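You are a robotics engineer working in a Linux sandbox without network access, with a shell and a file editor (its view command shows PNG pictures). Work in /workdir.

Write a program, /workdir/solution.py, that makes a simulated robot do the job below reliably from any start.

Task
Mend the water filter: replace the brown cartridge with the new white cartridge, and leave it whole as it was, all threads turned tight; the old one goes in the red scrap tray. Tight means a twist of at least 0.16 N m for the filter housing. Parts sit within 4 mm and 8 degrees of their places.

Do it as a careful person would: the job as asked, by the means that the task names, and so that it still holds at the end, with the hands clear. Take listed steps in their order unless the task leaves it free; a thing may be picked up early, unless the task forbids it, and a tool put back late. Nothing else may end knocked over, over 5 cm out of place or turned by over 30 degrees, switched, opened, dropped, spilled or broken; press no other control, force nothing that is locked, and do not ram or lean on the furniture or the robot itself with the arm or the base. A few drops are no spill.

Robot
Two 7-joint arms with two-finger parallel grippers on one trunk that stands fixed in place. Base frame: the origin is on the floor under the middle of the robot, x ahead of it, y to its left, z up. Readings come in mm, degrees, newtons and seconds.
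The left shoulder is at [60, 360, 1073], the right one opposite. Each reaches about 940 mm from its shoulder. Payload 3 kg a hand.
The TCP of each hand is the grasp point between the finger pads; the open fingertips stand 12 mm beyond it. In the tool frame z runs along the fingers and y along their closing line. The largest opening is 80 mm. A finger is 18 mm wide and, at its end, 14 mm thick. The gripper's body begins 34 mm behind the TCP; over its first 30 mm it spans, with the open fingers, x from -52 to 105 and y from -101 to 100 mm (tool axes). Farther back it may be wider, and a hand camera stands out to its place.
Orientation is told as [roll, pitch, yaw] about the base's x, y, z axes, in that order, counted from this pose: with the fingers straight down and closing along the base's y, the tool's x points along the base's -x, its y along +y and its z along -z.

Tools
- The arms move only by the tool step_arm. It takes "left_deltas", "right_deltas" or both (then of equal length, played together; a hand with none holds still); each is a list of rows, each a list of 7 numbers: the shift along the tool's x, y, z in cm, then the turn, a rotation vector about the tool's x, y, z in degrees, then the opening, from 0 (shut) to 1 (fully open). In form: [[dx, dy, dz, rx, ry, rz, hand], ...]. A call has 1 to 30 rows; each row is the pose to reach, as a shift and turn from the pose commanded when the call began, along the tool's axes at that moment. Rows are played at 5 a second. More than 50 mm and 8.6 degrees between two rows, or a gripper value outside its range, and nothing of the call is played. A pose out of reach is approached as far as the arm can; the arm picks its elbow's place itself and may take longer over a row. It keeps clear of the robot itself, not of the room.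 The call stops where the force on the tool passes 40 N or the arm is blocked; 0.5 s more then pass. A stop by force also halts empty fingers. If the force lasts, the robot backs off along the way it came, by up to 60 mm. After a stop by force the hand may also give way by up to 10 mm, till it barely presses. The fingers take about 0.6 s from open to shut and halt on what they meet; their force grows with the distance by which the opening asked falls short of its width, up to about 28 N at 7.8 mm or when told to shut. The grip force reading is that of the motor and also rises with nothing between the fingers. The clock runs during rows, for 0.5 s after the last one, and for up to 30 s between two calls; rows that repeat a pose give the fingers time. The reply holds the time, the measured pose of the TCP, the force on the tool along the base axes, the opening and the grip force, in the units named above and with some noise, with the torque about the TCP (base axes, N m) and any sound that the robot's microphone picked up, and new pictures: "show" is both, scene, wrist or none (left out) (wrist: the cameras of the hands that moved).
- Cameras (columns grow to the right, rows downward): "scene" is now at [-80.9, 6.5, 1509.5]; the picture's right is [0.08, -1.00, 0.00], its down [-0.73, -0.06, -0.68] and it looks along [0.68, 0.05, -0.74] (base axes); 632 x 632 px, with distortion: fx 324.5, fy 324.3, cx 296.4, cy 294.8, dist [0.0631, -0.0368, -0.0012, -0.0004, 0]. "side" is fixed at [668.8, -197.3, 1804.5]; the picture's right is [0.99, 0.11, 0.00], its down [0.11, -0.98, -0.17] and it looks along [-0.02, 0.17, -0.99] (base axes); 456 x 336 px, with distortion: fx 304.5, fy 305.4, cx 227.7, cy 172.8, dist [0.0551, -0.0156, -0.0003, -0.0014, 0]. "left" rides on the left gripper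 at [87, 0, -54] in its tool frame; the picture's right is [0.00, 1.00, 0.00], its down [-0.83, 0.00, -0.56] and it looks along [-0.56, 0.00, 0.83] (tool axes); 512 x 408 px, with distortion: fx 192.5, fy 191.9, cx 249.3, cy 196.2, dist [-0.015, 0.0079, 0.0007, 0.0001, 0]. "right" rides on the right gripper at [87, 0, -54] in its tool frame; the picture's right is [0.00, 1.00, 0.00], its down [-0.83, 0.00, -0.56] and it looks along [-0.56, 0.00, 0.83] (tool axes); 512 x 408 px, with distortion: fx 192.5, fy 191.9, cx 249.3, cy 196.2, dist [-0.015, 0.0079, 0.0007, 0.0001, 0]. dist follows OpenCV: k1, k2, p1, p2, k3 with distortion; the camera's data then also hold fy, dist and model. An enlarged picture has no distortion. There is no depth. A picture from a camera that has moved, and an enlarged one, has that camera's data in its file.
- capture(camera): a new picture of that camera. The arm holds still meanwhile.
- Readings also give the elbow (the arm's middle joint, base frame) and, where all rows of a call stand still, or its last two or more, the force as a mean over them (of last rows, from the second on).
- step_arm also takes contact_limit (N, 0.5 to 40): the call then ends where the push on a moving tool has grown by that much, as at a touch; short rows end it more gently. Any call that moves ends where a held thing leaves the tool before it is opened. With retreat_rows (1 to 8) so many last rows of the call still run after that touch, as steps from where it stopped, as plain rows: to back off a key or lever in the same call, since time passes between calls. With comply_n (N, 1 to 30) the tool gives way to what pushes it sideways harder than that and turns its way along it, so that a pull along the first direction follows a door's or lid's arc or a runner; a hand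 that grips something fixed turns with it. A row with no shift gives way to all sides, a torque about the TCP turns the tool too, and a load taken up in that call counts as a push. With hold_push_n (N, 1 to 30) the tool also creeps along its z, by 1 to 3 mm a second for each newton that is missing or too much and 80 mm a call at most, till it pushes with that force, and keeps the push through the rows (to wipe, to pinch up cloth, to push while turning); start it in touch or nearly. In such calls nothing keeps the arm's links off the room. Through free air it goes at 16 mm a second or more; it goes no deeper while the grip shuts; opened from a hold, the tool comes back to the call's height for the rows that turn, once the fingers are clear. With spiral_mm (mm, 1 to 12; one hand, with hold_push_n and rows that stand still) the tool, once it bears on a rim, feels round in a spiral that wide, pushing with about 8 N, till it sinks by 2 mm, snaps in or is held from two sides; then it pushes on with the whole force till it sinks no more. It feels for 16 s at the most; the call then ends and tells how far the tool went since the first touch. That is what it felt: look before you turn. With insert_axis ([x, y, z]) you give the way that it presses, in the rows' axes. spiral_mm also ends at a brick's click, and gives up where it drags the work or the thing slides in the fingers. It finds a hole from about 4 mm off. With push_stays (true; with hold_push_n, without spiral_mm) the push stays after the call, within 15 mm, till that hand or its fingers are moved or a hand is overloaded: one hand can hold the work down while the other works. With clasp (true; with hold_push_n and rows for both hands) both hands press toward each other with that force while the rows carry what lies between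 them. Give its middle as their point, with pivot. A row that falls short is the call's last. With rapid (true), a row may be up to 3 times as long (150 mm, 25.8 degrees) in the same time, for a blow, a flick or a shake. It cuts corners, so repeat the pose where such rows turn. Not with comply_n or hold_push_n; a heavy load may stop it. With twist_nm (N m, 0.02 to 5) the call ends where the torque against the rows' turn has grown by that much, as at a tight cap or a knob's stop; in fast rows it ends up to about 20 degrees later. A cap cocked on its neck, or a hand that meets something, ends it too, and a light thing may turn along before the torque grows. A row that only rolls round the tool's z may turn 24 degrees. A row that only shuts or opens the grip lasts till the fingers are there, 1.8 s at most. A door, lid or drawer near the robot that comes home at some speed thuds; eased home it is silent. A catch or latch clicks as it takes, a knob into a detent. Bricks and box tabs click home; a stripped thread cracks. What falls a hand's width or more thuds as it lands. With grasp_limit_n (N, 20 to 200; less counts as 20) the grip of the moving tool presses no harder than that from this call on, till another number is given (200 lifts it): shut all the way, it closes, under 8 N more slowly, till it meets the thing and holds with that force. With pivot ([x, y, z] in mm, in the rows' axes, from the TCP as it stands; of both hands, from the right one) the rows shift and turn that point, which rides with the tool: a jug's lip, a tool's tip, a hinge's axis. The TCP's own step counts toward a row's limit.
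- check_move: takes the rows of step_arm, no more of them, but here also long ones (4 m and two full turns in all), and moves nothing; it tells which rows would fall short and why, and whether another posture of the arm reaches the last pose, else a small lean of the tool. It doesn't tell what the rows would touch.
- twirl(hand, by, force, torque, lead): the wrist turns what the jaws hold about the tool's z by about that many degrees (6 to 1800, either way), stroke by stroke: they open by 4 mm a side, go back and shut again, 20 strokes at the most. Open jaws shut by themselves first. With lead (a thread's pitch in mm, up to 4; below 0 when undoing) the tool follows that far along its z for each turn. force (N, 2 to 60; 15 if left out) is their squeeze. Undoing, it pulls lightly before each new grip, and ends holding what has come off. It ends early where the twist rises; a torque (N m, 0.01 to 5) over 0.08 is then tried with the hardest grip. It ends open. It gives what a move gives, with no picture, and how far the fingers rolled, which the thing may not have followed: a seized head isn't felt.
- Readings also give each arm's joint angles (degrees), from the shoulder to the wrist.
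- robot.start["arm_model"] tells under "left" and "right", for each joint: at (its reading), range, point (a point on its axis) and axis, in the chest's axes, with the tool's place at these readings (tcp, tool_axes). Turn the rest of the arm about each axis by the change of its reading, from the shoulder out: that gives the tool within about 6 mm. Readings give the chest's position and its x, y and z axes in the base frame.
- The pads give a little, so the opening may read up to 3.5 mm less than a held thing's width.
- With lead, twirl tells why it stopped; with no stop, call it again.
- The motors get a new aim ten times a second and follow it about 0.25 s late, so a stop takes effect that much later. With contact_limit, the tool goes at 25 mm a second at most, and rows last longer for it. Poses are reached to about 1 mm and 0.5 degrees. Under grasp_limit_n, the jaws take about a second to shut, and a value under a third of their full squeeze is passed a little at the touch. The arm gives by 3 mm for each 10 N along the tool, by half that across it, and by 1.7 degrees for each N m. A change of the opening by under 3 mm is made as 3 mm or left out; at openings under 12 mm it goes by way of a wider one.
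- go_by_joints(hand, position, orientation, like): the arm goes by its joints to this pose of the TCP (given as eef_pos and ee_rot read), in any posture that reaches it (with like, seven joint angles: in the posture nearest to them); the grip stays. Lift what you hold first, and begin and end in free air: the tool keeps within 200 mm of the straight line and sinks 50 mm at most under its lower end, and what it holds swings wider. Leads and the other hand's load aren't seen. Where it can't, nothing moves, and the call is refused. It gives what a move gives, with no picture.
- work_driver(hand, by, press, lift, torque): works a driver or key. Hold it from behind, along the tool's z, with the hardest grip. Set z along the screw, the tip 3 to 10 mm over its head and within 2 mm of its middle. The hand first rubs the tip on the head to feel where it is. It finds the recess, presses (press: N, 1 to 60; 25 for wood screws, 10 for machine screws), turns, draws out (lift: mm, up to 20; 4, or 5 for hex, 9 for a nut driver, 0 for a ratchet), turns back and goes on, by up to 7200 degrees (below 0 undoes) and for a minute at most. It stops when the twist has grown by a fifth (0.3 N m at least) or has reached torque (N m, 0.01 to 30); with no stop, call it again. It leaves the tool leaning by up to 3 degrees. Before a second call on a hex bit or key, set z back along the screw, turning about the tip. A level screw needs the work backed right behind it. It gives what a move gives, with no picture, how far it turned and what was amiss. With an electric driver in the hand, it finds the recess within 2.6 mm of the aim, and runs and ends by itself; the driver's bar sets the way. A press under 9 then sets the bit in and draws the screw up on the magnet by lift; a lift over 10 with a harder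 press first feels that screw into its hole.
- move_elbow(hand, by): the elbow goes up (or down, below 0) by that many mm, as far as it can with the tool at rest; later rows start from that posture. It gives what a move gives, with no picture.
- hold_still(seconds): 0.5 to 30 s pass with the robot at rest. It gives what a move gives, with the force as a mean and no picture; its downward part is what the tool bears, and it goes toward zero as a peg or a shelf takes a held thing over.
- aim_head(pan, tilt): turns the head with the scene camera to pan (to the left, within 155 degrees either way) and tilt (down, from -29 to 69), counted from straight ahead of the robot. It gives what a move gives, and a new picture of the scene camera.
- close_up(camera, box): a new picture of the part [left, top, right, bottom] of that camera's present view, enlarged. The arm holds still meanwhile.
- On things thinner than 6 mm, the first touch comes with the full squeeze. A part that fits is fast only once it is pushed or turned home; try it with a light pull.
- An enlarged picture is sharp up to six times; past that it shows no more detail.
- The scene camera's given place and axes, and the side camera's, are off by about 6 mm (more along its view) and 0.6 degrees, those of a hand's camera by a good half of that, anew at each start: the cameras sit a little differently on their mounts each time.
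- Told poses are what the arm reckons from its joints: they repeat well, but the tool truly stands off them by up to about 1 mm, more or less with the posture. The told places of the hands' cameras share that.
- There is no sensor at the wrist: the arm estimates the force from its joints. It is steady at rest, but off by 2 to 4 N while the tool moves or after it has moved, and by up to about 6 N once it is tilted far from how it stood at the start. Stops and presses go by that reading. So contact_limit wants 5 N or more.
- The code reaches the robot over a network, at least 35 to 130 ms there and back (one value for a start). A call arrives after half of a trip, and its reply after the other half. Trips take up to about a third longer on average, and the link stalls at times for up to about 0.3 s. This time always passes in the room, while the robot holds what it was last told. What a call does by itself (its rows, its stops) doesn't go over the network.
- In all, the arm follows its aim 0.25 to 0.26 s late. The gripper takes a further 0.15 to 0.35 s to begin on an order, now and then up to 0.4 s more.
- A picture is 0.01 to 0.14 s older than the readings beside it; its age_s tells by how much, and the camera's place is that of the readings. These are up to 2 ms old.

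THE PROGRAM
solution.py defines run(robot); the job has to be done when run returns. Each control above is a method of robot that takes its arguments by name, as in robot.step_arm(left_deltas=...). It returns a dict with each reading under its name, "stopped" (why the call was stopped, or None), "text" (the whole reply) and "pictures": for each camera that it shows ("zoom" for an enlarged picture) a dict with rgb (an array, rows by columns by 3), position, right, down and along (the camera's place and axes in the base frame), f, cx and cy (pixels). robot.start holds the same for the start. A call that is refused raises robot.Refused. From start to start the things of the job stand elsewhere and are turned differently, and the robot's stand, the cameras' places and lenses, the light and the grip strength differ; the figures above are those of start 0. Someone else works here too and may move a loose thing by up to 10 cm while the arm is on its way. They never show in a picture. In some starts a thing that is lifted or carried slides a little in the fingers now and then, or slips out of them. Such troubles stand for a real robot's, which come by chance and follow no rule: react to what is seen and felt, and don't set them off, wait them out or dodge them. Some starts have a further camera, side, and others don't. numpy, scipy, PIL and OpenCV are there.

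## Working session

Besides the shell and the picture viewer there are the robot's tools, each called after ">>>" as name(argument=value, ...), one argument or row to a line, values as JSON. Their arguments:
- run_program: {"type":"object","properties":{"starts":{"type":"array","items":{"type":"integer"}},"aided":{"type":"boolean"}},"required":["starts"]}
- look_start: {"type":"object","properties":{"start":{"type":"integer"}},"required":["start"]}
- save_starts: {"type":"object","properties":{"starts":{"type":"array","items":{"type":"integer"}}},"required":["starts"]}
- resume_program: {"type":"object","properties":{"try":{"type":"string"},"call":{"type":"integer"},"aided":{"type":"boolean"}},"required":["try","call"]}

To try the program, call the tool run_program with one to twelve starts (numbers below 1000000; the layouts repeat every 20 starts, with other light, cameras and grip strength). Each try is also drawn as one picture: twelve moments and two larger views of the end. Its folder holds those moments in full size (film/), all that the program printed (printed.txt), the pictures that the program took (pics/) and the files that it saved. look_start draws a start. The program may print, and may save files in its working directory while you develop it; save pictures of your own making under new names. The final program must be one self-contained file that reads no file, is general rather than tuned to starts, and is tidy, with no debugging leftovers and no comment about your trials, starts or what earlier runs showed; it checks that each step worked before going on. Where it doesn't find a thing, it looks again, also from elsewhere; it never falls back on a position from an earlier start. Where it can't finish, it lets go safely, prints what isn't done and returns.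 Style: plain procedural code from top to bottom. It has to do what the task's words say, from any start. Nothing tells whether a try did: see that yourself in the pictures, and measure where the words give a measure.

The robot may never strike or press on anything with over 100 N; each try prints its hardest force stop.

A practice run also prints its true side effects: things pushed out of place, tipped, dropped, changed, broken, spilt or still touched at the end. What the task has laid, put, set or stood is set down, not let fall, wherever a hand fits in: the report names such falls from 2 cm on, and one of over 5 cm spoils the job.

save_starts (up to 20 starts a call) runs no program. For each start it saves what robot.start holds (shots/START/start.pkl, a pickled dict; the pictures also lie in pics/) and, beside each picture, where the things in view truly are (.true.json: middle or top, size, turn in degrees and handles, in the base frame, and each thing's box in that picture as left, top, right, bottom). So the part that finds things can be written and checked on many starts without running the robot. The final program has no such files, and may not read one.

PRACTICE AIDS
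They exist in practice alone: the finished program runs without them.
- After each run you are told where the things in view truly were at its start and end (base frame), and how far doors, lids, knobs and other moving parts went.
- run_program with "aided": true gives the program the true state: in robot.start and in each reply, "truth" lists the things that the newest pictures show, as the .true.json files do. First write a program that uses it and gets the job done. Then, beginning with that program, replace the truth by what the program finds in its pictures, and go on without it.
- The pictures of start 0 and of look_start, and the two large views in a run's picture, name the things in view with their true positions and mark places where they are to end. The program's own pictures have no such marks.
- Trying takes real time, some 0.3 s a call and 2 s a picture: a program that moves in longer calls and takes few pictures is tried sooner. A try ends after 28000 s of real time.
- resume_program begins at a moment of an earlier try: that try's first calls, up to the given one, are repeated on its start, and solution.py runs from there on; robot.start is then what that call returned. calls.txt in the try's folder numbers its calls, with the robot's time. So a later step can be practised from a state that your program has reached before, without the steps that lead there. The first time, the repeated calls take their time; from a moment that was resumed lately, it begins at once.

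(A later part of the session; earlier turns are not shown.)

>>> run_program(
  starts=[750000,761101,772202,783303,794404,805505,816606,827707,838808,849909,860010,871111],
)

```text
start 750000: the program ran to its end; ended at 359 s after 268 calls; force stops 0; side effects: none; picture: runs/046_start750000/film.png
truly, at the start (base frame, mm): water filter base middle [635.0, -18.0, 815.0], turned -76.0 degrees; white cartridge middle [685.0, 276.0, 811.0], turned -65.0 degrees; cartridge stopper middle [616.0, 23.0, 899.0], turned -76.0 degrees; filter housing middle [616.0, 23.0, 852.0], turned -76.0 degrees; brown cartridge middle [616.0, 23.0, 838.0], turned -76.0 degrees; filter scrap top [674.0, -308.0, 754.0], turned -71.0 degrees; red scrap tray middle [674.0, -308.0, 767.0], turned -71.0 degrees; teal tray middle [685.0, 276.0, 756.0], turned -65.0 degrees; water filter leaflet middle [917.0, -222.0, 883.0], turned -87.0 degrees
truly, at the end (base frame, mm): water filter base middle [635.0, -16.0, 815.0], turned -75.0 degrees; white cartridge middle [616.0, 25.0, 838.0], turned -64.0 degrees; cartridge stopper middle [615.0, 25.0, 899.0], turned -59.0 degrees; filter housing middle [616.0, 25.0, 852.0], turned 22.0 degrees; brown cartridge middle [670.0, -308.0, 811.0], turned -60.0 degrees; filter scrap top [674.0, -308.0, 754.0], turned -71.0 degrees; red scrap tray middle [674.0, -308.0, 767.0], turned -71.0 degrees; teal tray middle [685.0, 276.0, 756.0], turned -65.0 degrees
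The housing is tight, at a twist of about 0.45 N m.
The filter is mended.

start 761101: the program ran to its end; ended at 364 s after 277 calls; force stops 0; side effects: none; picture: runs/046_start761101/film.png
truly, at the start (base frame, mm): water filter base middle [734.0, -31.0, 815.0], turned -98.0 degrees; white cartridge middle [754.0, 229.0, 811.0], turned -80.0 degrees; cartridge stopper middle [732.0, 14.0, 899.0], turned -98.0 degrees; filter housing middle [732.0, 14.0, 852.0], turned -98.0 degrees; brown cartridge middle [732.0, 14.0, 838.0], turned -98.0 degrees; filter scrap top [724.0, -345.0, 754.0], turned -106.0 degrees; teal tray middle [754.0, 229.0, 756.0], turned -80.0 degrees; red scrap tray middle [724.0, -345.0, 767.0], turned -106.0 degrees
truly, at the end (base frame, mm): water filter base middle [734.0, -31.0, 815.0], turned -99.0 degrees; white cartridge middle [732.0, 15.0, 838.0], turned -64.0 degrees; cartridge stopper middle [733.0, 15.0, 899.0], turned -128.0 degrees; filter housing middle [732.0, 15.0, 852.0], turned -3.0 degrees; brown cartridge middle [722.0, -345.0, 811.0], turned -128.0 degrees; filter scrap top [724.0, -345.0, 754.0], turned -106.0 degrees; red scrap tray middle [724.0, -345.0, 767.0], turned -106.0 degrees; teal tray middle [754.0, 229.0, 756.0], turned -80.0 degrees
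The housing is tight, at a twist of about 0.59 N m.
The filter is mended.

start 772202: the program ran to its end; ended at 354 s after 267 calls; force stops 0; side effects: none; picture: runs/046_start772202/film.png
truly, at the start (base frame, mm): water filter base middle [676.0, -76.0, 815.0], turned -156.0 degrees; white cartridge middle [696.0, 169.0, 811.0], turned -78.0 degrees; cartridge stopper middle [713.0, -50.0, 899.0], turned -156.0 degrees; filter housing middle [713.0, -50.0, 852.0], turned -156.0 degrees; brown cartridge middle [713.0, -50.0, 838.0], turned -156.0 degrees; filter scrap top [671.0, -323.0, 754.0], turned -66.0 degrees; teal tray middle [696.0, 169.0, 756.0], turned -78.0 degrees; red scrap tray middle [671.0, -323.0, 767.0], turned -66.0 degrees
truly, at the end (base frame, mm): water filter base middle [676.0, -75.0, 815.0], turned -157.0 degrees; white cartridge middle [713.0, -49.0, 838.0], turned -62.0 degrees; cartridge stopper middle [713.0, -49.0, 899.0], turned -158.0 degrees; filter housing middle [713.0, -50.0, 852.0], turned -63.0 degrees; brown cartridge middle [669.0, -324.0, 811.0], turned -157.0 degrees; filter scrap top [671.0, -323.0, 754.0], turned -66.0 degrees; red scrap tray middle [671.0, -323.0, 767.0], turned -66.0 degrees; teal tray middle [696.0, 169.0, 756.0], turned -78.0 degrees
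The housing is tight, at a twist of about 0.55 N m.
The filter is mended.

start 783303: the program ran to its end; ended at 353 s after 266 calls; force stops 0; side effects: none; picture: runs/046_start783303/film.png
truly, at the start (base frame, mm): water filter base middle [735.0, 8.0, 815.0], turned -93.0 degrees; white cartridge middle [714.0, 278.0, 811.0], turned -103.0 degrees; cartridge stopper middle [729.0, 52.0, 899.0], turned -93.0 degrees; filter housing middle [729.0, 52.0, 852.0], turned -93.0 degrees; brown cartridge middle [729.0, 52.0, 838.0], turned -93.0 degrees; filter scrap top [708.0, -236.0, 754.0], turned -71.0 degrees; red scrap tray middle [708.0, -236.0, 767.0], turned -71.0 degrees
truly, at the end (base frame, mm): water filter base middle [735.0, 8.0, 815.0], turned -96.0 degrees; white cartridge middle [731.0, 53.0, 838.0], turned -76.0 degrees; cartridge stopper middle [731.0, 53.0, 899.0], turned -126.0 degrees; filter housing middle [731.0, 54.0, 852.0], turned 0.0 degrees; brown cartridge middle [705.0, -236.0, 811.0], turned -122.0 degrees; filter scrap top [708.0, -236.0, 754.0], turned -71.0 degrees; red scrap tray middle [708.0, -236.0, 767.0], turned -71.0 degrees; teal tray middle [714.0, 278.0, 756.0], turned -103.0 degrees
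The housing is tight, at a twist of about 0.91 N m.
The filter is mended.

start 794404: the program ran to its end; ended at 357 s after 272 calls; force stops 0; side effects: none; picture: runs/046_start794404/film.png
truly, at the start (base frame, mm): water filter base middle [545.0, -48.0, 815.0], turned -76.0 degrees; white cartridge middle [578.0, 259.0, 811.0], turned -63.0 degrees; cartridge stopper middle [526.0, -7.0, 899.0], turned -76.0 degrees; filter housing middle [526.0, -7.0, 852.0], turned -76.0 degrees; brown cartridge middle [526.0, -7.0, 838.0], turned -76.0 degrees; filter scrap top [561.0, -287.0, 754.0], turned -82.0 degrees; teal tray middle [578.0, 259.0, 756.0], turned -63.0 degrees; red scrap tray middle [561.0, -287.0, 767.0], turned -82.0 degrees; water filter leaflet middle [812.0, -187.0, 883.0], turned -86.0 degrees
truly, at the end (base frame, mm): water filter base middle [545.0, -48.0, 815.0], turned -77.0 degrees; white cartridge middle [527.0, -7.0, 838.0], turned -63.0 degrees; cartridge stopper middle [527.0, -7.0, 899.0], turned -61.0 degrees; filter housing middle [527.0, -7.0, 852.0], turned 20.0 degrees; brown cartridge middle [562.0, -287.0, 811.0], turned -61.0 degrees; filter scrap top [561.0, -287.0, 754.0], turned -82.0 degrees; teal tray middle [578.0, 259.0, 756.0], turned -63.0 degrees; red scrap tray middle [561.0, -287.0, 767.0], turned -82.0 degrees
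The housing is tight, at a twist of about 0.73 N m.
The filter is mended.

start 805505: the program ran to its end; ended at 385 s after 280 calls; force stops 0; side effects: none; picture: runs/046_start805505/film.png
truly, at the start (base frame, mm): water filter base middle [669.0, 41.0, 815.0], turned -107.0 degrees; white cartridge middle [683.0, 320.0, 811.0], turned -104.0 degrees; cartridge stopper middle [674.0, 86.0, 899.0], turned -107.0 degrees; filter housing middle [674.0, 86.0, 852.0], turned -107.0 degrees; brown cartridge middle [674.0, 86.0, 838.0], turned -107.0 degrees; filter scrap top [680.0, -213.0, 754.0], turned -99.0 degrees; red scrap tray middle [680.0, -213.0, 767.0], turned -99.0 degrees; teal tray middle [683.0, 320.0, 756.0], turned -104.0 degrees
truly, at the end (base frame, mm): water filter base middle [669.0, 41.0, 815.0], turned -107.0 degrees; white cartridge middle [674.0, 87.0, 838.0], turned -104.0 degrees; cartridge stopper middle [674.0, 87.0, 899.0], turned -125.0 degrees; filter housing middle [674.0, 86.0, 852.0], turned -10.0 degrees; brown cartridge middle [677.0, -213.0, 811.0], turned -121.0 degrees; filter scrap top [680.0, -213.0, 754.0], turned -99.0 degrees; red scrap tray middle [680.0, -213.0, 767.0], turned -99.0 degrees; teal tray middle [683.0, 320.0, 756.0], turned -104.0 degrees
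Could not set the new cartridge on the filter: the new cartridge slipped out.
The housing is tight, at a twist of about 0.46 N m.
The filter is mended.

start 816606: the program ran to its end; ended at 352 s after 257 calls; force stops 0; side effects: none; picture: runs/046_start816606/film.png
truly, at the start (base frame, mm): water filter base middle [578.0, 17.0, 815.0], turned -73.0 degrees; white cartridge middle [614.0, 339.0, 811.0], turned -105.0 degrees; cartridge stopper middle [557.0, 57.0, 899.0], turned -73.0 degrees; filter housing middle [557.0, 57.0, 852.0], turned -73.0 degrees; brown cartridge middle [557.0, 57.0, 838.0], turned -73.0 degrees; filter scrap top [607.0, -233.0, 754.0], turned -77.0 degrees; teal tray middle [614.0, 339.0, 756.0], turned -105.0 degrees; red scrap tray middle [607.0, -233.0, 767.0], turned -77.0 degrees; water filter leaflet middle [822.0, -160.0, 883.0], turned -87.0 degrees
truly, at the end (base frame, mm): water filter base middle [578.0, 18.0, 815.0], turned -74.0 degrees; white cartridge middle [558.0, 58.0, 838.0], turned -105.0 degrees; cartridge stopper middle [558.0, 59.0, 899.0], turned -58.0 degrees; filter housing middle [557.0, 58.0, 852.0], turned 23.0 degrees; brown cartridge middle [605.0, -232.0, 811.0], turned -59.0 degrees; filter scrap top [608.0, -233.0, 754.0], turned -77.0 degrees; teal tray middle [614.0, 339.0, 756.0], turned -105.0 degrees; red scrap tray middle [608.0, -233.0, 767.0], turned -77.0 degrees; water filter leaflet middle [822.0, -160.0, 883.0], turned -87.0 degrees
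The housing is tight, at a twist of about 0.66 N m.
The filter is mended.

start 827707: the program ran to its end; ended at 344 s after 259 calls; force stops 0; side effects: none; picture: runs/046_start827707/film.png
truly, at the start (base frame, mm): water filter base middle [633.0, 104.0, 815.0], turned -74.0 degrees; white cartridge middle [635.0, 355.0, 811.0], turned -74.0 degrees; cartridge stopper middle [612.0, 144.0, 899.0], turned -74.0 degrees; filter housing middle [612.0, 144.0, 852.0], turned -74.0 degrees; brown cartridge middle [612.0, 144.0, 838.0], turned -74.0 degrees; filter scrap top [610.0, -193.0, 754.0], turned -76.0 degrees; red scrap tray middle [610.0, -193.0, 767.0], turned -76.0 degrees; water filter leaflet middle [897.0, -103.0, 883.0], turned -81.0 degrees; teal tray middle [635.0, 355.0, 756.0], turned -74.0 degrees
truly, at the end (base frame, mm): water filter base middle [631.0, 103.0, 815.0], turned -76.0 degrees; white cartridge middle [613.0, 145.0, 838.0], turned -75.0 degrees; cartridge stopper middle [613.0, 144.0, 899.0], turned -62.0 degrees; filter housing middle [612.0, 144.0, 852.0], turned 19.0 degrees; brown cartridge middle [608.0, -194.0, 811.0], turned -60.0 degrees; filter scrap top [610.0, -192.0, 754.0], turned -76.0 degrees; red scrap tray middle [610.0, -192.0, 767.0], turned -76.0 degrees; teal tray middle [635.0, 355.0, 756.0], turned -74.0 degrees
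The housing is tight, at a twist of about 0.81 N m.
The filter is mended.

start 838808: the program ran to its end; ended at 346 s after 260 calls; force stops 0; side effects: none; picture: runs/046_start838808/film.png
truly, at the start (base frame, mm): water filter base middle [609.0, 3.0, 815.0], turned -119.0 degrees; white cartridge middle [650.0, 301.0, 811.0], turned -104.0 degrees; cartridge stopper middle [623.0, 46.0, 899.0], turned -119.0 degrees; filter housing middle [623.0, 46.0, 852.0], turned -119.0 degrees; brown cartridge middle [623.0, 46.0, 838.0], turned -119.0 degrees; filter scrap top [591.0, -228.0, 754.0], turned -85.0 degrees; teal tray middle [650.0, 301.0, 756.0], turned -104.0 degrees; red scrap tray middle [591.0, -228.0, 767.0], turned -85.0 degrees; water filter leaflet middle [904.0, -143.0, 883.0], turned -85.0 degrees
truly, at the end (base frame, mm): water filter base middle [608.0, 3.0, 815.0], turned -120.0 degrees; white cartridge middle [623.0, 46.0, 838.0], turned -105.0 degrees; cartridge stopper middle [623.0, 46.0, 899.0], turned -118.0 degrees; filter housing middle [623.0, 46.0, 852.0], turned -26.0 degrees; brown cartridge middle [592.0, -227.0, 811.0], turned -119.0 degrees; filter scrap top [591.0, -228.0, 754.0], turned -85.0 degrees; red scrap tray middle [591.0, -228.0, 767.0], turned -85.0 degrees; teal tray middle [650.0, 301.0, 756.0], turned -104.0 degrees
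The housing is tight, at a twist of about 0.57 N m.
The filter is mended.

start 849909: the program ran to its end; ended at 355 s after 258 calls; force stops 0; side effects: none; picture: runs/046_start849909/film.png
truly, at the start (base frame, mm): water filter base middle [669.0, 36.0, 815.0], turned -50.0 degrees; white cartridge middle [655.0, 330.0, 811.0], turned -102.0 degrees; cartridge stopper middle [633.0, 65.0, 899.0], turned -50.0 degrees; filter housing middle [633.0, 65.0, 852.0], turned -50.0 degrees; brown cartridge middle [633.0, 65.0, 838.0], turned -50.0 degrees; filter scrap top [667.0, -205.0, 754.0], turned -92.0 degrees; red scrap tray middle [667.0, -205.0, 767.0], turned -92.0 degrees; teal tray middle [655.0, 330.0, 756.0], turned -102.0 degrees; water filter leaflet middle [954.0, -177.0, 883.0], turned -84.0 degrees
truly, at the end (base frame, mm): water filter base middle [668.0, 36.0, 815.0], turned -52.0 degrees; white cartridge middle [633.0, 66.0, 838.0], turned -104.0 degrees; cartridge stopper middle [633.0, 65.0, 899.0], turned -52.0 degrees; filter housing middle [633.0, 65.0, 852.0], turned 42.0 degrees; brown cartridge middle [667.0, -206.0, 811.0], turned -50.0 degrees; filter scrap top [667.0, -206.0, 754.0], turned -92.0 degrees; teal tray middle [655.0, 330.0, 756.0], turned -102.0 degrees; red scrap tray middle [667.0, -206.0, 767.0], turned -92.0 degrees
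The housing is tight, at a twist of about 0.74 N m.
The filter is mended.

start 860010: the program ran to its end; ended at 352 s after 253 calls; force stops 0; side effects: none; picture: runs/046_start860010/film.png
truly, at the start (base frame, mm): water filter base middle [450.0, -56.0, 815.0], turned -73.0 degrees; white cartridge middle [506.0, 263.0, 811.0], turned -98.0 degrees; cartridge stopper middle [428.0, -16.0, 899.0], turned -73.0 degrees; filter housing middle [428.0, -16.0, 852.0], turned -73.0 degrees; brown cartridge middle [428.0, -16.0, 838.0], turned -73.0 degrees; filter scrap top [463.0, -303.0, 754.0], turned -90.0 degrees; water filter leaflet middle [701.0, -231.0, 883.0], turned -88.0 degrees; red scrap tray middle [463.0, -303.0, 767.0], turned -90.0 degrees; teal tray middle [506.0, 263.0, 756.0], turned -98.0 degrees
truly, at the end (base frame, mm): water filter base middle [450.0, -56.0, 815.0], turned -75.0 degrees; white cartridge middle [431.0, -15.0, 838.0], turned -99.0 degrees; cartridge stopper middle [431.0, -15.0, 899.0], turned -60.0 degrees; filter housing middle [430.0, -15.0, 852.0], turned 21.0 degrees; brown cartridge middle [461.0, -303.0, 811.0], turned -43.0 degrees; filter scrap top [463.0, -303.0, 754.0], turned -90.0 degrees; water filter leaflet middle [701.0, -231.0, 883.0], turned -88.0 degrees; teal tray middle [506.0, 263.0, 756.0], turned -98.0 degrees; red scrap tray middle [463.0, -303.0, 767.0], turned -90.0 degrees
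The housing is tight, at a twist of about 0.73 N m.
The filter is mended.

start 871111: the program ran to its end; ended at 365 s after 269 calls; force stops 0; side effects: none; picture: runs/046_start871111/film.png
truly, at the start (base frame, mm): water filter base middle [704.0, -35.0, 815.0], turned -113.0 degrees; white cartridge middle [713.0, 206.0, 811.0], turned -90.0 degrees; cartridge stopper middle [714.0, 10.0, 899.0], turned -113.0 degrees; filter housing middle [714.0, 10.0, 852.0], turned -113.0 degrees; brown cartridge middle [714.0, 10.0, 838.0], turned -113.0 degrees; filter scrap top [702.0, -302.0, 754.0], turned -79.0 degrees; red scrap tray middle [702.0, -302.0, 767.0], turned -79.0 degrees; teal tray middle [713.0, 206.0, 756.0], turned -90.0 degrees
truly, at the end (base frame, mm): water filter base middle [704.0, -35.0, 815.0], turned -116.0 degrees; white cartridge middle [715.0, 9.0, 838.0], turned -153.0 degrees; cartridge stopper middle [715.0, 9.0, 899.0], turned 169.0 degrees; filter housing middle [716.0, 9.0, 852.0], turned -22.0 degrees; brown cartridge middle [703.0, -303.0, 811.0], turned -127.0 degrees; filter scrap top [702.0, -302.0, 754.0], turned -79.0 degrees; red scrap tray middle [702.0, -302.0, 767.0], turned -79.0 degrees; teal tray middle [713.0, 206.0, 756.0], turned -90.0 degrees
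The housing is tight, at a twist of about 0.91 N m.
The filter is mended.
```

View /workdir/runs/046_start805505/film.png

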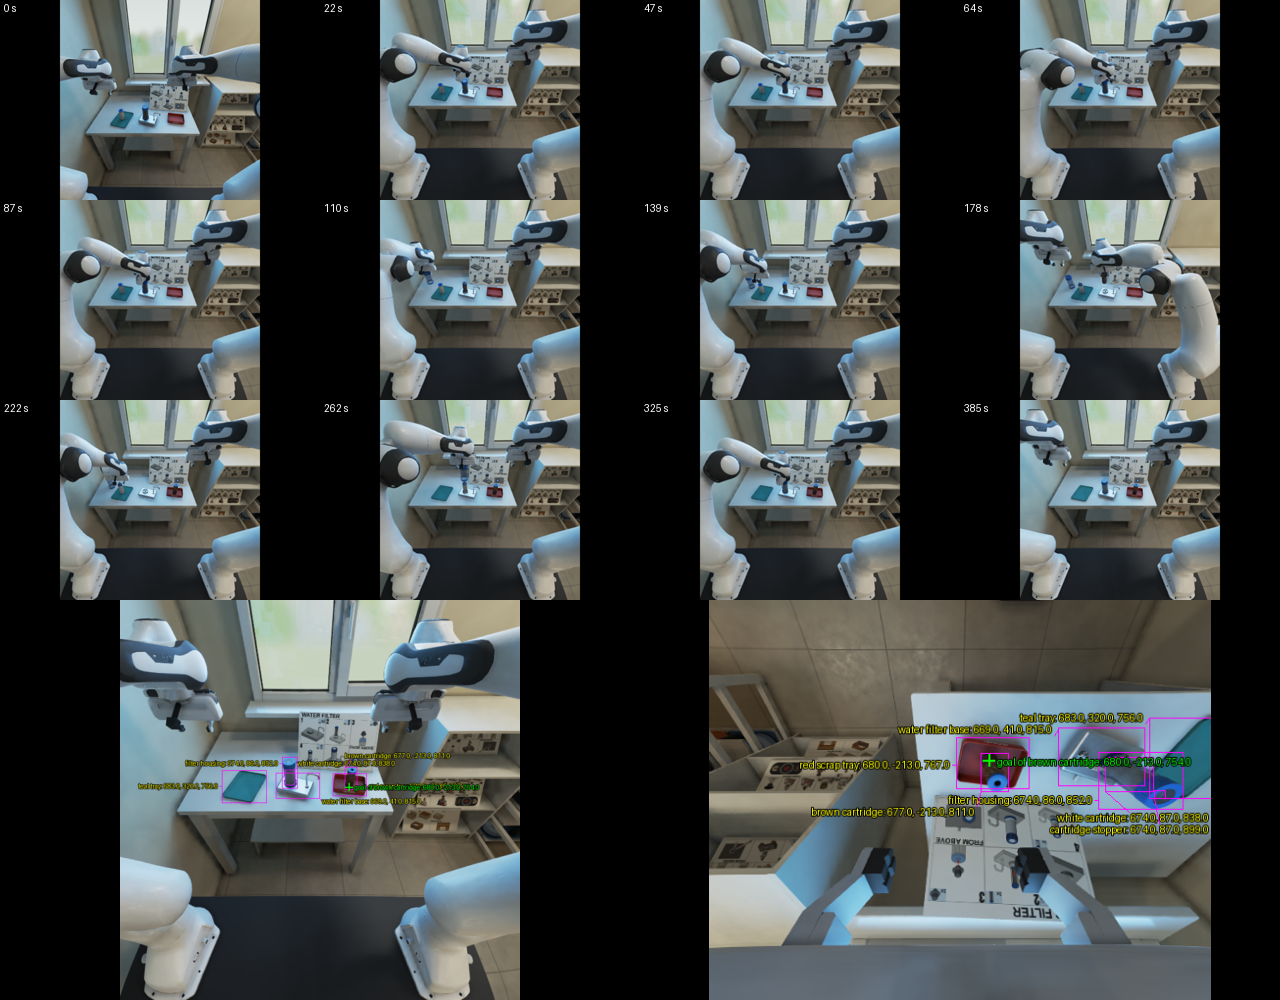

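>>> run_program(
  starts=[882212,893313,904414,915515,926616,937717,948818,959919,960021,971125,982231,993337],
)

```text
start 882212: the program ran to its end; ended at 368 s after 261 calls; force stops 0; side effects: none; picture: runs/047_start882212/film.png
truly, at the start (base frame, mm): water filter base middle [564.0, 12.0, 815.0], turned -100.0 degrees; white cartridge middle [618.0, 296.0, 811.0], turned -122.0 degrees; cartridge stopper middle [563.0, 58.0, 899.0], turned -100.0 degrees; filter housing middle [563.0, 58.0, 852.0], turned -100.0 degrees; brown cartridge middle [563.0, 58.0, 838.0], turned -100.0 degrees; filter scrap top [563.0, -234.0, 754.0], turned -74.0 degrees; water filter leaflet middle [788.0, -171.0, 883.0], turned -86.0 degrees; teal tray middle [618.0, 296.0, 756.0], turned -122.0 degrees; red scrap tray middle [563.0, -234.0, 767.0], turned -74.0 degrees
truly, at the end (base frame, mm): water filter base middle [564.0, 13.0, 815.0], turned -100.0 degrees; white cartridge middle [564.0, 58.0, 838.0], turned -122.0 degrees; cartridge stopper middle [564.0, 58.0, 899.0], turned -129.0 degrees; filter housing middle [563.0, 58.0, 852.0], turned -2.0 degrees; brown cartridge middle [561.0, -236.0, 811.0], turned -115.0 degrees; filter scrap top [564.0, -234.0, 754.0], turned -74.0 degrees; red scrap tray middle [564.0, -234.0, 767.0], turned -74.0 degrees; teal tray middle [618.0, 296.0, 756.0], turned -122.0 degrees; water filter leaflet middle [788.0, -171.0, 883.0], turned -86.0 degrees
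The housing is tight, at a twist of about 0.36 N m.
The filter is mended.

start 893313: the program ran to its end; ended at 371 s after 264 calls; force stops 0; side effects: none; picture: runs/047_start893313/film.png
truly, at the start (base frame, mm): water filter base middle [641.0, 48.0, 815.0], turned -90.0 degrees; white cartridge middle [722.0, 331.0, 811.0], turned -69.0 degrees; cartridge stopper middle [632.0, 93.0, 899.0], turned -90.0 degrees; filter housing middle [632.0, 93.0, 852.0], turned -90.0 degrees; brown cartridge middle [632.0, 93.0, 838.0], turned -90.0 degrees; filter scrap top [652.0, -182.0, 754.0], turned -91.0 degrees; red scrap tray middle [652.0, -182.0, 767.0], turned -91.0 degrees; water filter leaflet middle [914.0, -146.0, 883.0], turned -109.0 degrees; teal tray middle [722.0, 331.0, 756.0], turned -69.0 degrees
truly, at the end (base frame, mm): water filter base middle [640.0, 49.0, 815.0], turned -91.0 degrees; white cartridge middle [633.0, 93.0, 838.0], turned -56.0 degrees; cartridge stopper middle [632.0, 94.0, 899.0], turned -62.0 degrees; filter housing middle [632.0, 94.0, 852.0], turned 4.0 degrees; brown cartridge middle [649.0, -184.0, 811.0], turned -60.0 degrees; filter scrap top [653.0, -182.0, 754.0], turned -91.0 degrees; red scrap tray middle [653.0, -182.0, 767.0], turned -91.0 degrees; teal tray middle [722.0, 331.0, 756.0], turned -69.0 degrees
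The housing is tight, at a twist of about 0.58 N m.
The filter is mended.

start 904414: the program ran to its end; ended at 377 s after 274 calls; force stops 0; side effects: none; picture: runs/047_start904414/film.png
truly, at the start (base frame, mm): water filter base middle [731.0, 12.0, 815.0], turned -78.0 degrees; white cartridge middle [757.0, 330.0, 811.0], turned -87.0 degrees; cartridge stopper middle [713.0, 54.0, 899.0], turned -78.0 degrees; filter housing middle [713.0, 54.0, 852.0], turned -78.0 degrees; brown cartridge middle [713.0, 54.0, 838.0], turned -78.0 degrees; filter scrap top [705.0, -242.0, 754.0], turned -69.0 degrees; red scrap tray middle [705.0, -242.0, 767.0], turned -69.0 degrees; teal tray middle [757.0, 330.0, 756.0], turned -87.0 degrees
truly, at the end (base frame, mm): water filter base middle [731.0, 12.0, 815.0], turned -80.0 degrees; white cartridge middle [715.0, 54.0, 838.0], turned -103.0 degrees; cartridge stopper middle [715.0, 54.0, 899.0], turned -50.0 degrees; filter housing middle [715.0, 54.0, 852.0], turned 17.0 degrees; brown cartridge middle [703.0, -242.0, 811.0], turned -63.0 degrees; filter scrap top [706.0, -242.0, 754.0], turned -69.0 degrees; red scrap tray middle [706.0, -242.0, 767.0], turned -69.0 degrees; teal tray middle [757.0, 330.0, 756.0], turned -87.0 degrees
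The housing is tight, at a twist of about 0.57 N m.
The filter is mended.

start 915515: the program ran to its end; ended at 346 s after 257 calls; force stops 0; side effects: none; picture: runs/047_start915515/film.png
truly, at the start (base frame, mm): water filter base middle [568.0, 51.0, 815.0], turned -58.0 degrees; white cartridge middle [615.0, 300.0, 811.0], turned -108.0 degrees; cartridge stopper middle [537.0, 85.0, 899.0], turned -58.0 degrees; filter housing middle [537.0, 85.0, 852.0], turned -58.0 degrees; brown cartridge middle [537.0, 85.0, 838.0], turned -58.0 degrees; filter scrap top [617.0, -221.0, 754.0], turned -70.0 degrees; water filter leaflet middle [821.0, -179.0, 883.0], turned -88.0 degrees; red scrap tray middle [617.0, -221.0, 767.0], turned -70.0 degrees; teal tray middle [615.0, 300.0, 756.0], turned -108.0 degrees
truly, at the end (base frame, mm): water filter base middle [568.0, 52.0, 815.0], turned -58.0 degrees; white cartridge middle [537.0, 86.0, 838.0], turned -109.0 degrees; cartridge stopper middle [537.0, 86.0, 899.0], turned -57.0 degrees; filter housing middle [538.0, 85.0, 852.0], turned 37.0 degrees; brown cartridge middle [614.0, -222.0, 811.0], turned -59.0 degrees; filter scrap top [618.0, -221.0, 754.0], turned -70.0 degrees; red scrap tray middle [618.0, -221.0, 767.0], turned -70.0 degrees; teal tray middle [615.0, 300.0, 756.0], turned -108.0 degrees; water filter leaflet middle [821.0, -179.0, 883.0], turned -88.0 degrees
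The housing is tight, at a twist of about 0.46 N m.
The filter is mended.

start 926616: the program ran to its end; ended at 370 s after 268 calls; force stops 0; side effects: none; picture: runs/047_start926616/film.png
truly, at the start (base frame, mm): water filter base middle [605.0, 17.0, 815.0], turned -127.0 degrees; white cartridge middle [637.0, 328.0, 811.0], turned -78.0 degrees; cartridge stopper middle [625.0, 57.0, 899.0], turned -127.0 degrees; filter housing middle [625.0, 57.0, 852.0], turned -127.0 degrees; brown cartridge middle [625.0, 57.0, 838.0], turned -127.0 degrees; filter scrap top [626.0, -230.0, 754.0], turned -73.0 degrees; teal tray middle [637.0, 328.0, 756.0], turned -78.0 degrees; red scrap tray middle [626.0, -230.0, 767.0], turned -73.0 degrees
truly, at the end (base frame, mm): water filter base middle [605.0, 17.0, 815.0], turned -127.0 degrees; white cartridge middle [626.0, 57.0, 838.0], turned -79.0 degrees; cartridge stopper middle [626.0, 57.0, 899.0], turned -128.0 degrees; filter housing middle [625.0, 57.0, 852.0], turned -32.0 degrees; brown cartridge middle [621.0, -229.0, 811.0], turned -127.0 degrees; filter scrap top [626.0, -230.0, 754.0], turned -73.0 degrees; teal tray middle [637.0, 328.0, 756.0], turned -78.0 degrees; red scrap tray middle [626.0, -230.0, 767.0], turned -73.0 degrees
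The housing is tight, at a twist of about 0.58 N m.
The filter is mended.

start 937717: the program ran to its end; ended at 354 s after 254 calls; force stops 0; side effects: none; picture: runs/047_start937717/film.png
truly, at the start (base frame, mm): water filter base middle [724.0, 2.0, 815.0], turned -107.0 degrees; white cartridge middle [720.0, 287.0, 811.0], turned -127.0 degrees; cartridge stopper middle [729.0, 47.0, 899.0], turned -107.0 degrees; filter housing middle [729.0, 47.0, 852.0], turned -107.0 degrees; brown cartridge middle [729.0, 47.0, 838.0], turned -107.0 degrees; filter scrap top [690.0, -279.0, 754.0], turned -107.0 degrees; red scrap tray middle [690.0, -279.0, 767.0], turned -107.0 degrees; water filter leaflet middle [962.0, -186.0, 883.0], turned -93.0 degrees; teal tray middle [720.0, 287.0, 756.0], turned -127.0 degrees
truly, at the end (base frame, mm): water filter base middle [724.0, 3.0, 815.0], turned -108.0 degrees; white cartridge middle [730.0, 47.0, 838.0], turned -98.0 degrees; cartridge stopper middle [730.0, 47.0, 899.0], turned -108.0 degrees; filter housing middle [729.0, 48.0, 852.0], turned -13.0 degrees; brown cartridge middle [690.0, -279.0, 811.0], turned -122.0 degrees; filter scrap top [691.0, -279.0, 754.0], turned -107.0 degrees; red scrap tray middle [691.0, -279.0, 767.0], turned -107.0 degrees; teal tray middle [720.0, 287.0, 756.0], turned -127.0 degrees
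The housing is tight, at a twist of about 0.41 N m.
The filter is mended.

start 948818: the program ran to its end; ended at 364 s after 276 calls; force stops 0; side effects: none; picture: runs/047_start948818/film.png
truly, at the start (base frame, mm): water filter base middle [545.0, 36.0, 815.0], turned -96.0 degrees; white cartridge middle [599.0, 259.0, 811.0], turned -87.0 degrees; cartridge stopper middle [541.0, 81.0, 899.0], turned -96.0 degrees; filter housing middle [541.0, 81.0, 852.0], turned -96.0 degrees; brown cartridge middle [541.0, 81.0, 838.0], turned -96.0 degrees; filter scrap top [568.0, -235.0, 754.0], turned -73.0 degrees; teal tray middle [599.0, 259.0, 756.0], turned -87.0 degrees; water filter leaflet middle [799.0, -211.0, 883.0], turned -86.0 degrees; red scrap tray middle [568.0, -235.0, 767.0], turned -73.0 degrees; window handle middle [1017.0, -243.0, 1377.0], turned to 0.0 degrees (shut 0.0, open 90.0)
truly, at the end (base frame, mm): water filter base middle [545.0, 36.0, 815.0], turned -97.0 degrees; white cartridge middle [543.0, 81.0, 838.0], turned -90.0 degrees; cartridge stopper middle [543.0, 81.0, 899.0], turned -127.0 degrees; filter housing middle [543.0, 81.0, 852.0], turned -1.0 degrees; brown cartridge middle [566.0, -235.0, 811.0], turned -124.0 degrees; filter scrap top [569.0, -235.0, 754.0], turned -73.0 degrees; red scrap tray middle [569.0, -235.0, 767.0], turned -73.0 degrees; water filter leaflet middle [799.0, -211.0, 883.0], turned -86.0 degrees; teal tray middle [599.0, 259.0, 756.0], turned -87.0 degrees
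truly, parts that move: window handle turns from 0 (shut) to 90 (open) degrees: 0 at the start, 0 to 0 on the way, 0 at the end
The housing is tight, at a twist of about 0.65 N m.
The filter is mended.

start 959919: the program ran to its end; ended at 357 s after 260 calls; force stops 0; side effects: none; picture: runs/047_start959919/film.png
truly, at the start (base frame, mm): water filter base middle [673.0, 75.0, 815.0], turned -106.0 degrees; white cartridge middle [676.0, 326.0, 811.0], turned -108.0 degrees; cartridge stopper middle [677.0, 120.0, 899.0], turned -106.0 degrees; filter housing middle [677.0, 120.0, 852.0], turned -106.0 degrees; brown cartridge middle [677.0, 120.0, 838.0], turned -106.0 degrees; filter scrap top [657.0, -218.0, 754.0], turned -90.0 degrees; red scrap tray middle [657.0, -218.0, 767.0], turned -90.0 degrees; water filter leaflet middle [937.0, -153.0, 883.0], turned -97.0 degrees
truly, at the end (base frame, mm): water filter base middle [672.0, 75.0, 815.0], turned -107.0 degrees; white cartridge middle [677.0, 120.0, 838.0], turned -124.0 degrees; cartridge stopper middle [677.0, 121.0, 899.0], turned -123.0 degrees; filter housing middle [677.0, 120.0, 852.0], turned -10.0 degrees; brown cartridge middle [655.0, -217.0, 811.0], turned -120.0 degrees; filter scrap top [657.0, -217.0, 754.0], turned -90.0 degrees; red scrap tray middle [657.0, -217.0, 767.0], turned -90.0 degrees; teal tray middle [676.0, 326.0, 756.0], turned -108.0 degrees
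The housing is tight, at a twist of about 0.58 N m.
The filter is mended.

start 960021: the program ran to its end; ended at 386 s after 276 calls; force stops 0; side effects: none; picture: runs/047_start960021/film.png
truly, at the start (base frame, mm): water filter base middle [734.0, -31.0, 815.0], turned -98.0 degrees; white cartridge middle [754.0, 229.0, 811.0], turned -80.0 degrees; cartridge stopper middle [732.0, 15.0, 899.0], turned -98.0 degrees; filter housing middle [732.0, 15.0, 852.0], turned -98.0 degrees; brown cartridge middle [732.0, 15.0, 838.0], turned -98.0 degrees; filter scrap top [724.0, -345.0, 754.0], turned -106.0 degrees; red scrap tray middle [724.0, -345.0, 767.0], turned -106.0 degrees; teal tray middle [754.0, 229.0, 756.0], turned -80.0 degrees
truly, at the end (base frame, mm): water filter base middle [734.0, -30.0, 815.0], turned -99.0 degrees; white cartridge middle [732.0, 16.0, 838.0], turned -65.0 degrees; cartridge stopper middle [733.0, 16.0, 899.0], turned -129.0 degrees; filter housing middle [732.0, 15.0, 852.0], turned -2.0 degrees; brown cartridge middle [722.0, -343.0, 811.0], turned -114.0 degrees; filter scrap top [724.0, -345.0, 754.0], turned -106.0 degrees; red scrap tray middle [724.0, -345.0, 767.0], turned -106.0 degrees; teal tray middle [754.0, 229.0, 756.0], turned -80.0 degrees
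Could not put the housing back: the housing slid down in the fingers.
The housing is tight, at a twist of about 0.64 N m.
The filter is mended.

start 971125: the program ran to its end; ended at 352 s after 258 calls; force stops 0; side effects: none; picture: runs/047_start971125/film.png
truly, at the start (base frame, mm): water filter base middle [669.0, 41.0, 815.0], turned -107.0 degrees; white cartridge middle [683.0, 320.0, 811.0], turned -104.0 degrees; cartridge stopper middle [674.0, 86.0, 899.0], turned -107.0 degrees; filter housing middle [674.0, 86.0, 852.0], turned -107.0 degrees; brown cartridge middle [674.0, 86.0, 838.0], turned -107.0 degrees; filter scrap top [680.0, -213.0, 754.0], turned -99.0 degrees; red scrap tray middle [680.0, -213.0, 767.0], turned -99.0 degrees; teal tray middle [683.0, 320.0, 756.0], turned -104.0 degrees; water filter leaflet middle [903.0, -161.0, 883.0], turned -95.0 degrees
truly, at the end (base frame, mm): water filter base middle [669.0, 41.0, 815.0], turned -107.0 degrees; white cartridge middle [674.0, 86.0, 838.0], turned -104.0 degrees; cartridge stopper middle [674.0, 86.0, 899.0], turned -123.0 degrees; filter housing middle [674.0, 86.0, 852.0], turned -13.0 degrees; brown cartridge middle [676.0, -213.0, 811.0], turned -122.0 degrees; filter scrap top [680.0, -213.0, 754.0], turned -99.0 degrees; red scrap tray middle [680.0, -213.0, 767.0], turned -99.0 degrees; teal tray middle [683.0, 320.0, 756.0], turned -104.0 degrees
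The housing is tight, at a twist of about 0.43 N m.
The filter is mended.

start 982231: the program ran to its end; ended at 362 s after 264 calls; force stops 0; side effects: none; picture: runs/047_start982231/film.png
truly, at the start (base frame, mm): water filter base middle [704.0, -34.0, 815.0], turned -113.0 degrees; white cartridge middle [713.0, 206.0, 811.0], turned -90.0 degrees; cartridge stopper middle [714.0, 10.0, 899.0], turned -113.0 degrees; filter housing middle [714.0, 10.0, 852.0], turned -113.0 degrees; brown cartridge middle [714.0, 10.0, 838.0], turned -113.0 degrees; filter scrap top [702.0, -302.0, 754.0], turned -79.0 degrees; red scrap tray middle [702.0, -302.0, 767.0], turned -79.0 degrees; teal tray middle [713.0, 206.0, 756.0], turned -90.0 degrees
truly, at the end (base frame, mm): water filter base middle [704.0, -34.0, 815.0], turned -114.0 degrees; white cartridge middle [715.0, 10.0, 838.0], turned -91.0 degrees; cartridge stopper middle [715.0, 9.0, 899.0], turned -130.0 degrees; filter housing middle [714.0, 10.0, 852.0], turned -24.0 degrees; brown cartridge middle [700.0, -301.0, 811.0], turned -128.0 degrees; filter scrap top [702.0, -302.0, 754.0], turned -79.0 degrees; red scrap tray middle [702.0, -302.0, 767.0], turned -79.0 degrees; teal tray middle [713.0, 206.0, 756.0], turned -90.0 degrees
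The housing is tight, at a twist of about 0.54 N m.
The filter is mended.

start 993337: the program ran to its end; ended at 368 s after 261 calls; force stops 0; side effects: none; picture: runs/047_start993337/film.png
truly, at the start (base frame, mm): water filter base middle [724.0, 2.0, 815.0], turned -107.0 degrees; white cartridge middle [720.0, 287.0, 811.0], turned -127.0 degrees; cartridge stopper middle [729.0, 47.0, 899.0], turned -107.0 degrees; filter housing middle [729.0, 47.0, 852.0], turned -107.0 degrees; brown cartridge middle [729.0, 47.0, 838.0], turned -107.0 degrees; filter scrap top [690.0, -279.0, 754.0], turned -107.0 degrees; red scrap tray middle [690.0, -279.0, 767.0], turned -107.0 degrees; teal tray middle [720.0, 287.0, 756.0], turned -127.0 degrees; water filter leaflet middle [962.0, -186.0, 883.0], turned -93.0 degrees
truly, at the end (base frame, mm): water filter base middle [724.0, 3.0, 815.0], turned -108.0 degrees; white cartridge middle [730.0, 47.0, 838.0], turned -99.0 degrees; cartridge stopper middle [730.0, 47.0, 899.0], turned -124.0 degrees; filter housing middle [730.0, 47.0, 852.0], turned -12.0 degrees; brown cartridge middle [690.0, -279.0, 811.0], turned -121.0 degrees; filter scrap top [691.0, -279.0, 754.0], turned -107.0 degrees; red scrap tray middle [691.0, -279.0, 767.0], turned -107.0 degrees; teal tray middle [720.0, 287.0, 756.0], turned -127.0 degrees
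The housing is tight, at a twist of about 0.65 N m.
The filter is mended.
```

```bash
cd /workdir; cmp solution.py final_v3.py
```

```text
(no output)
```

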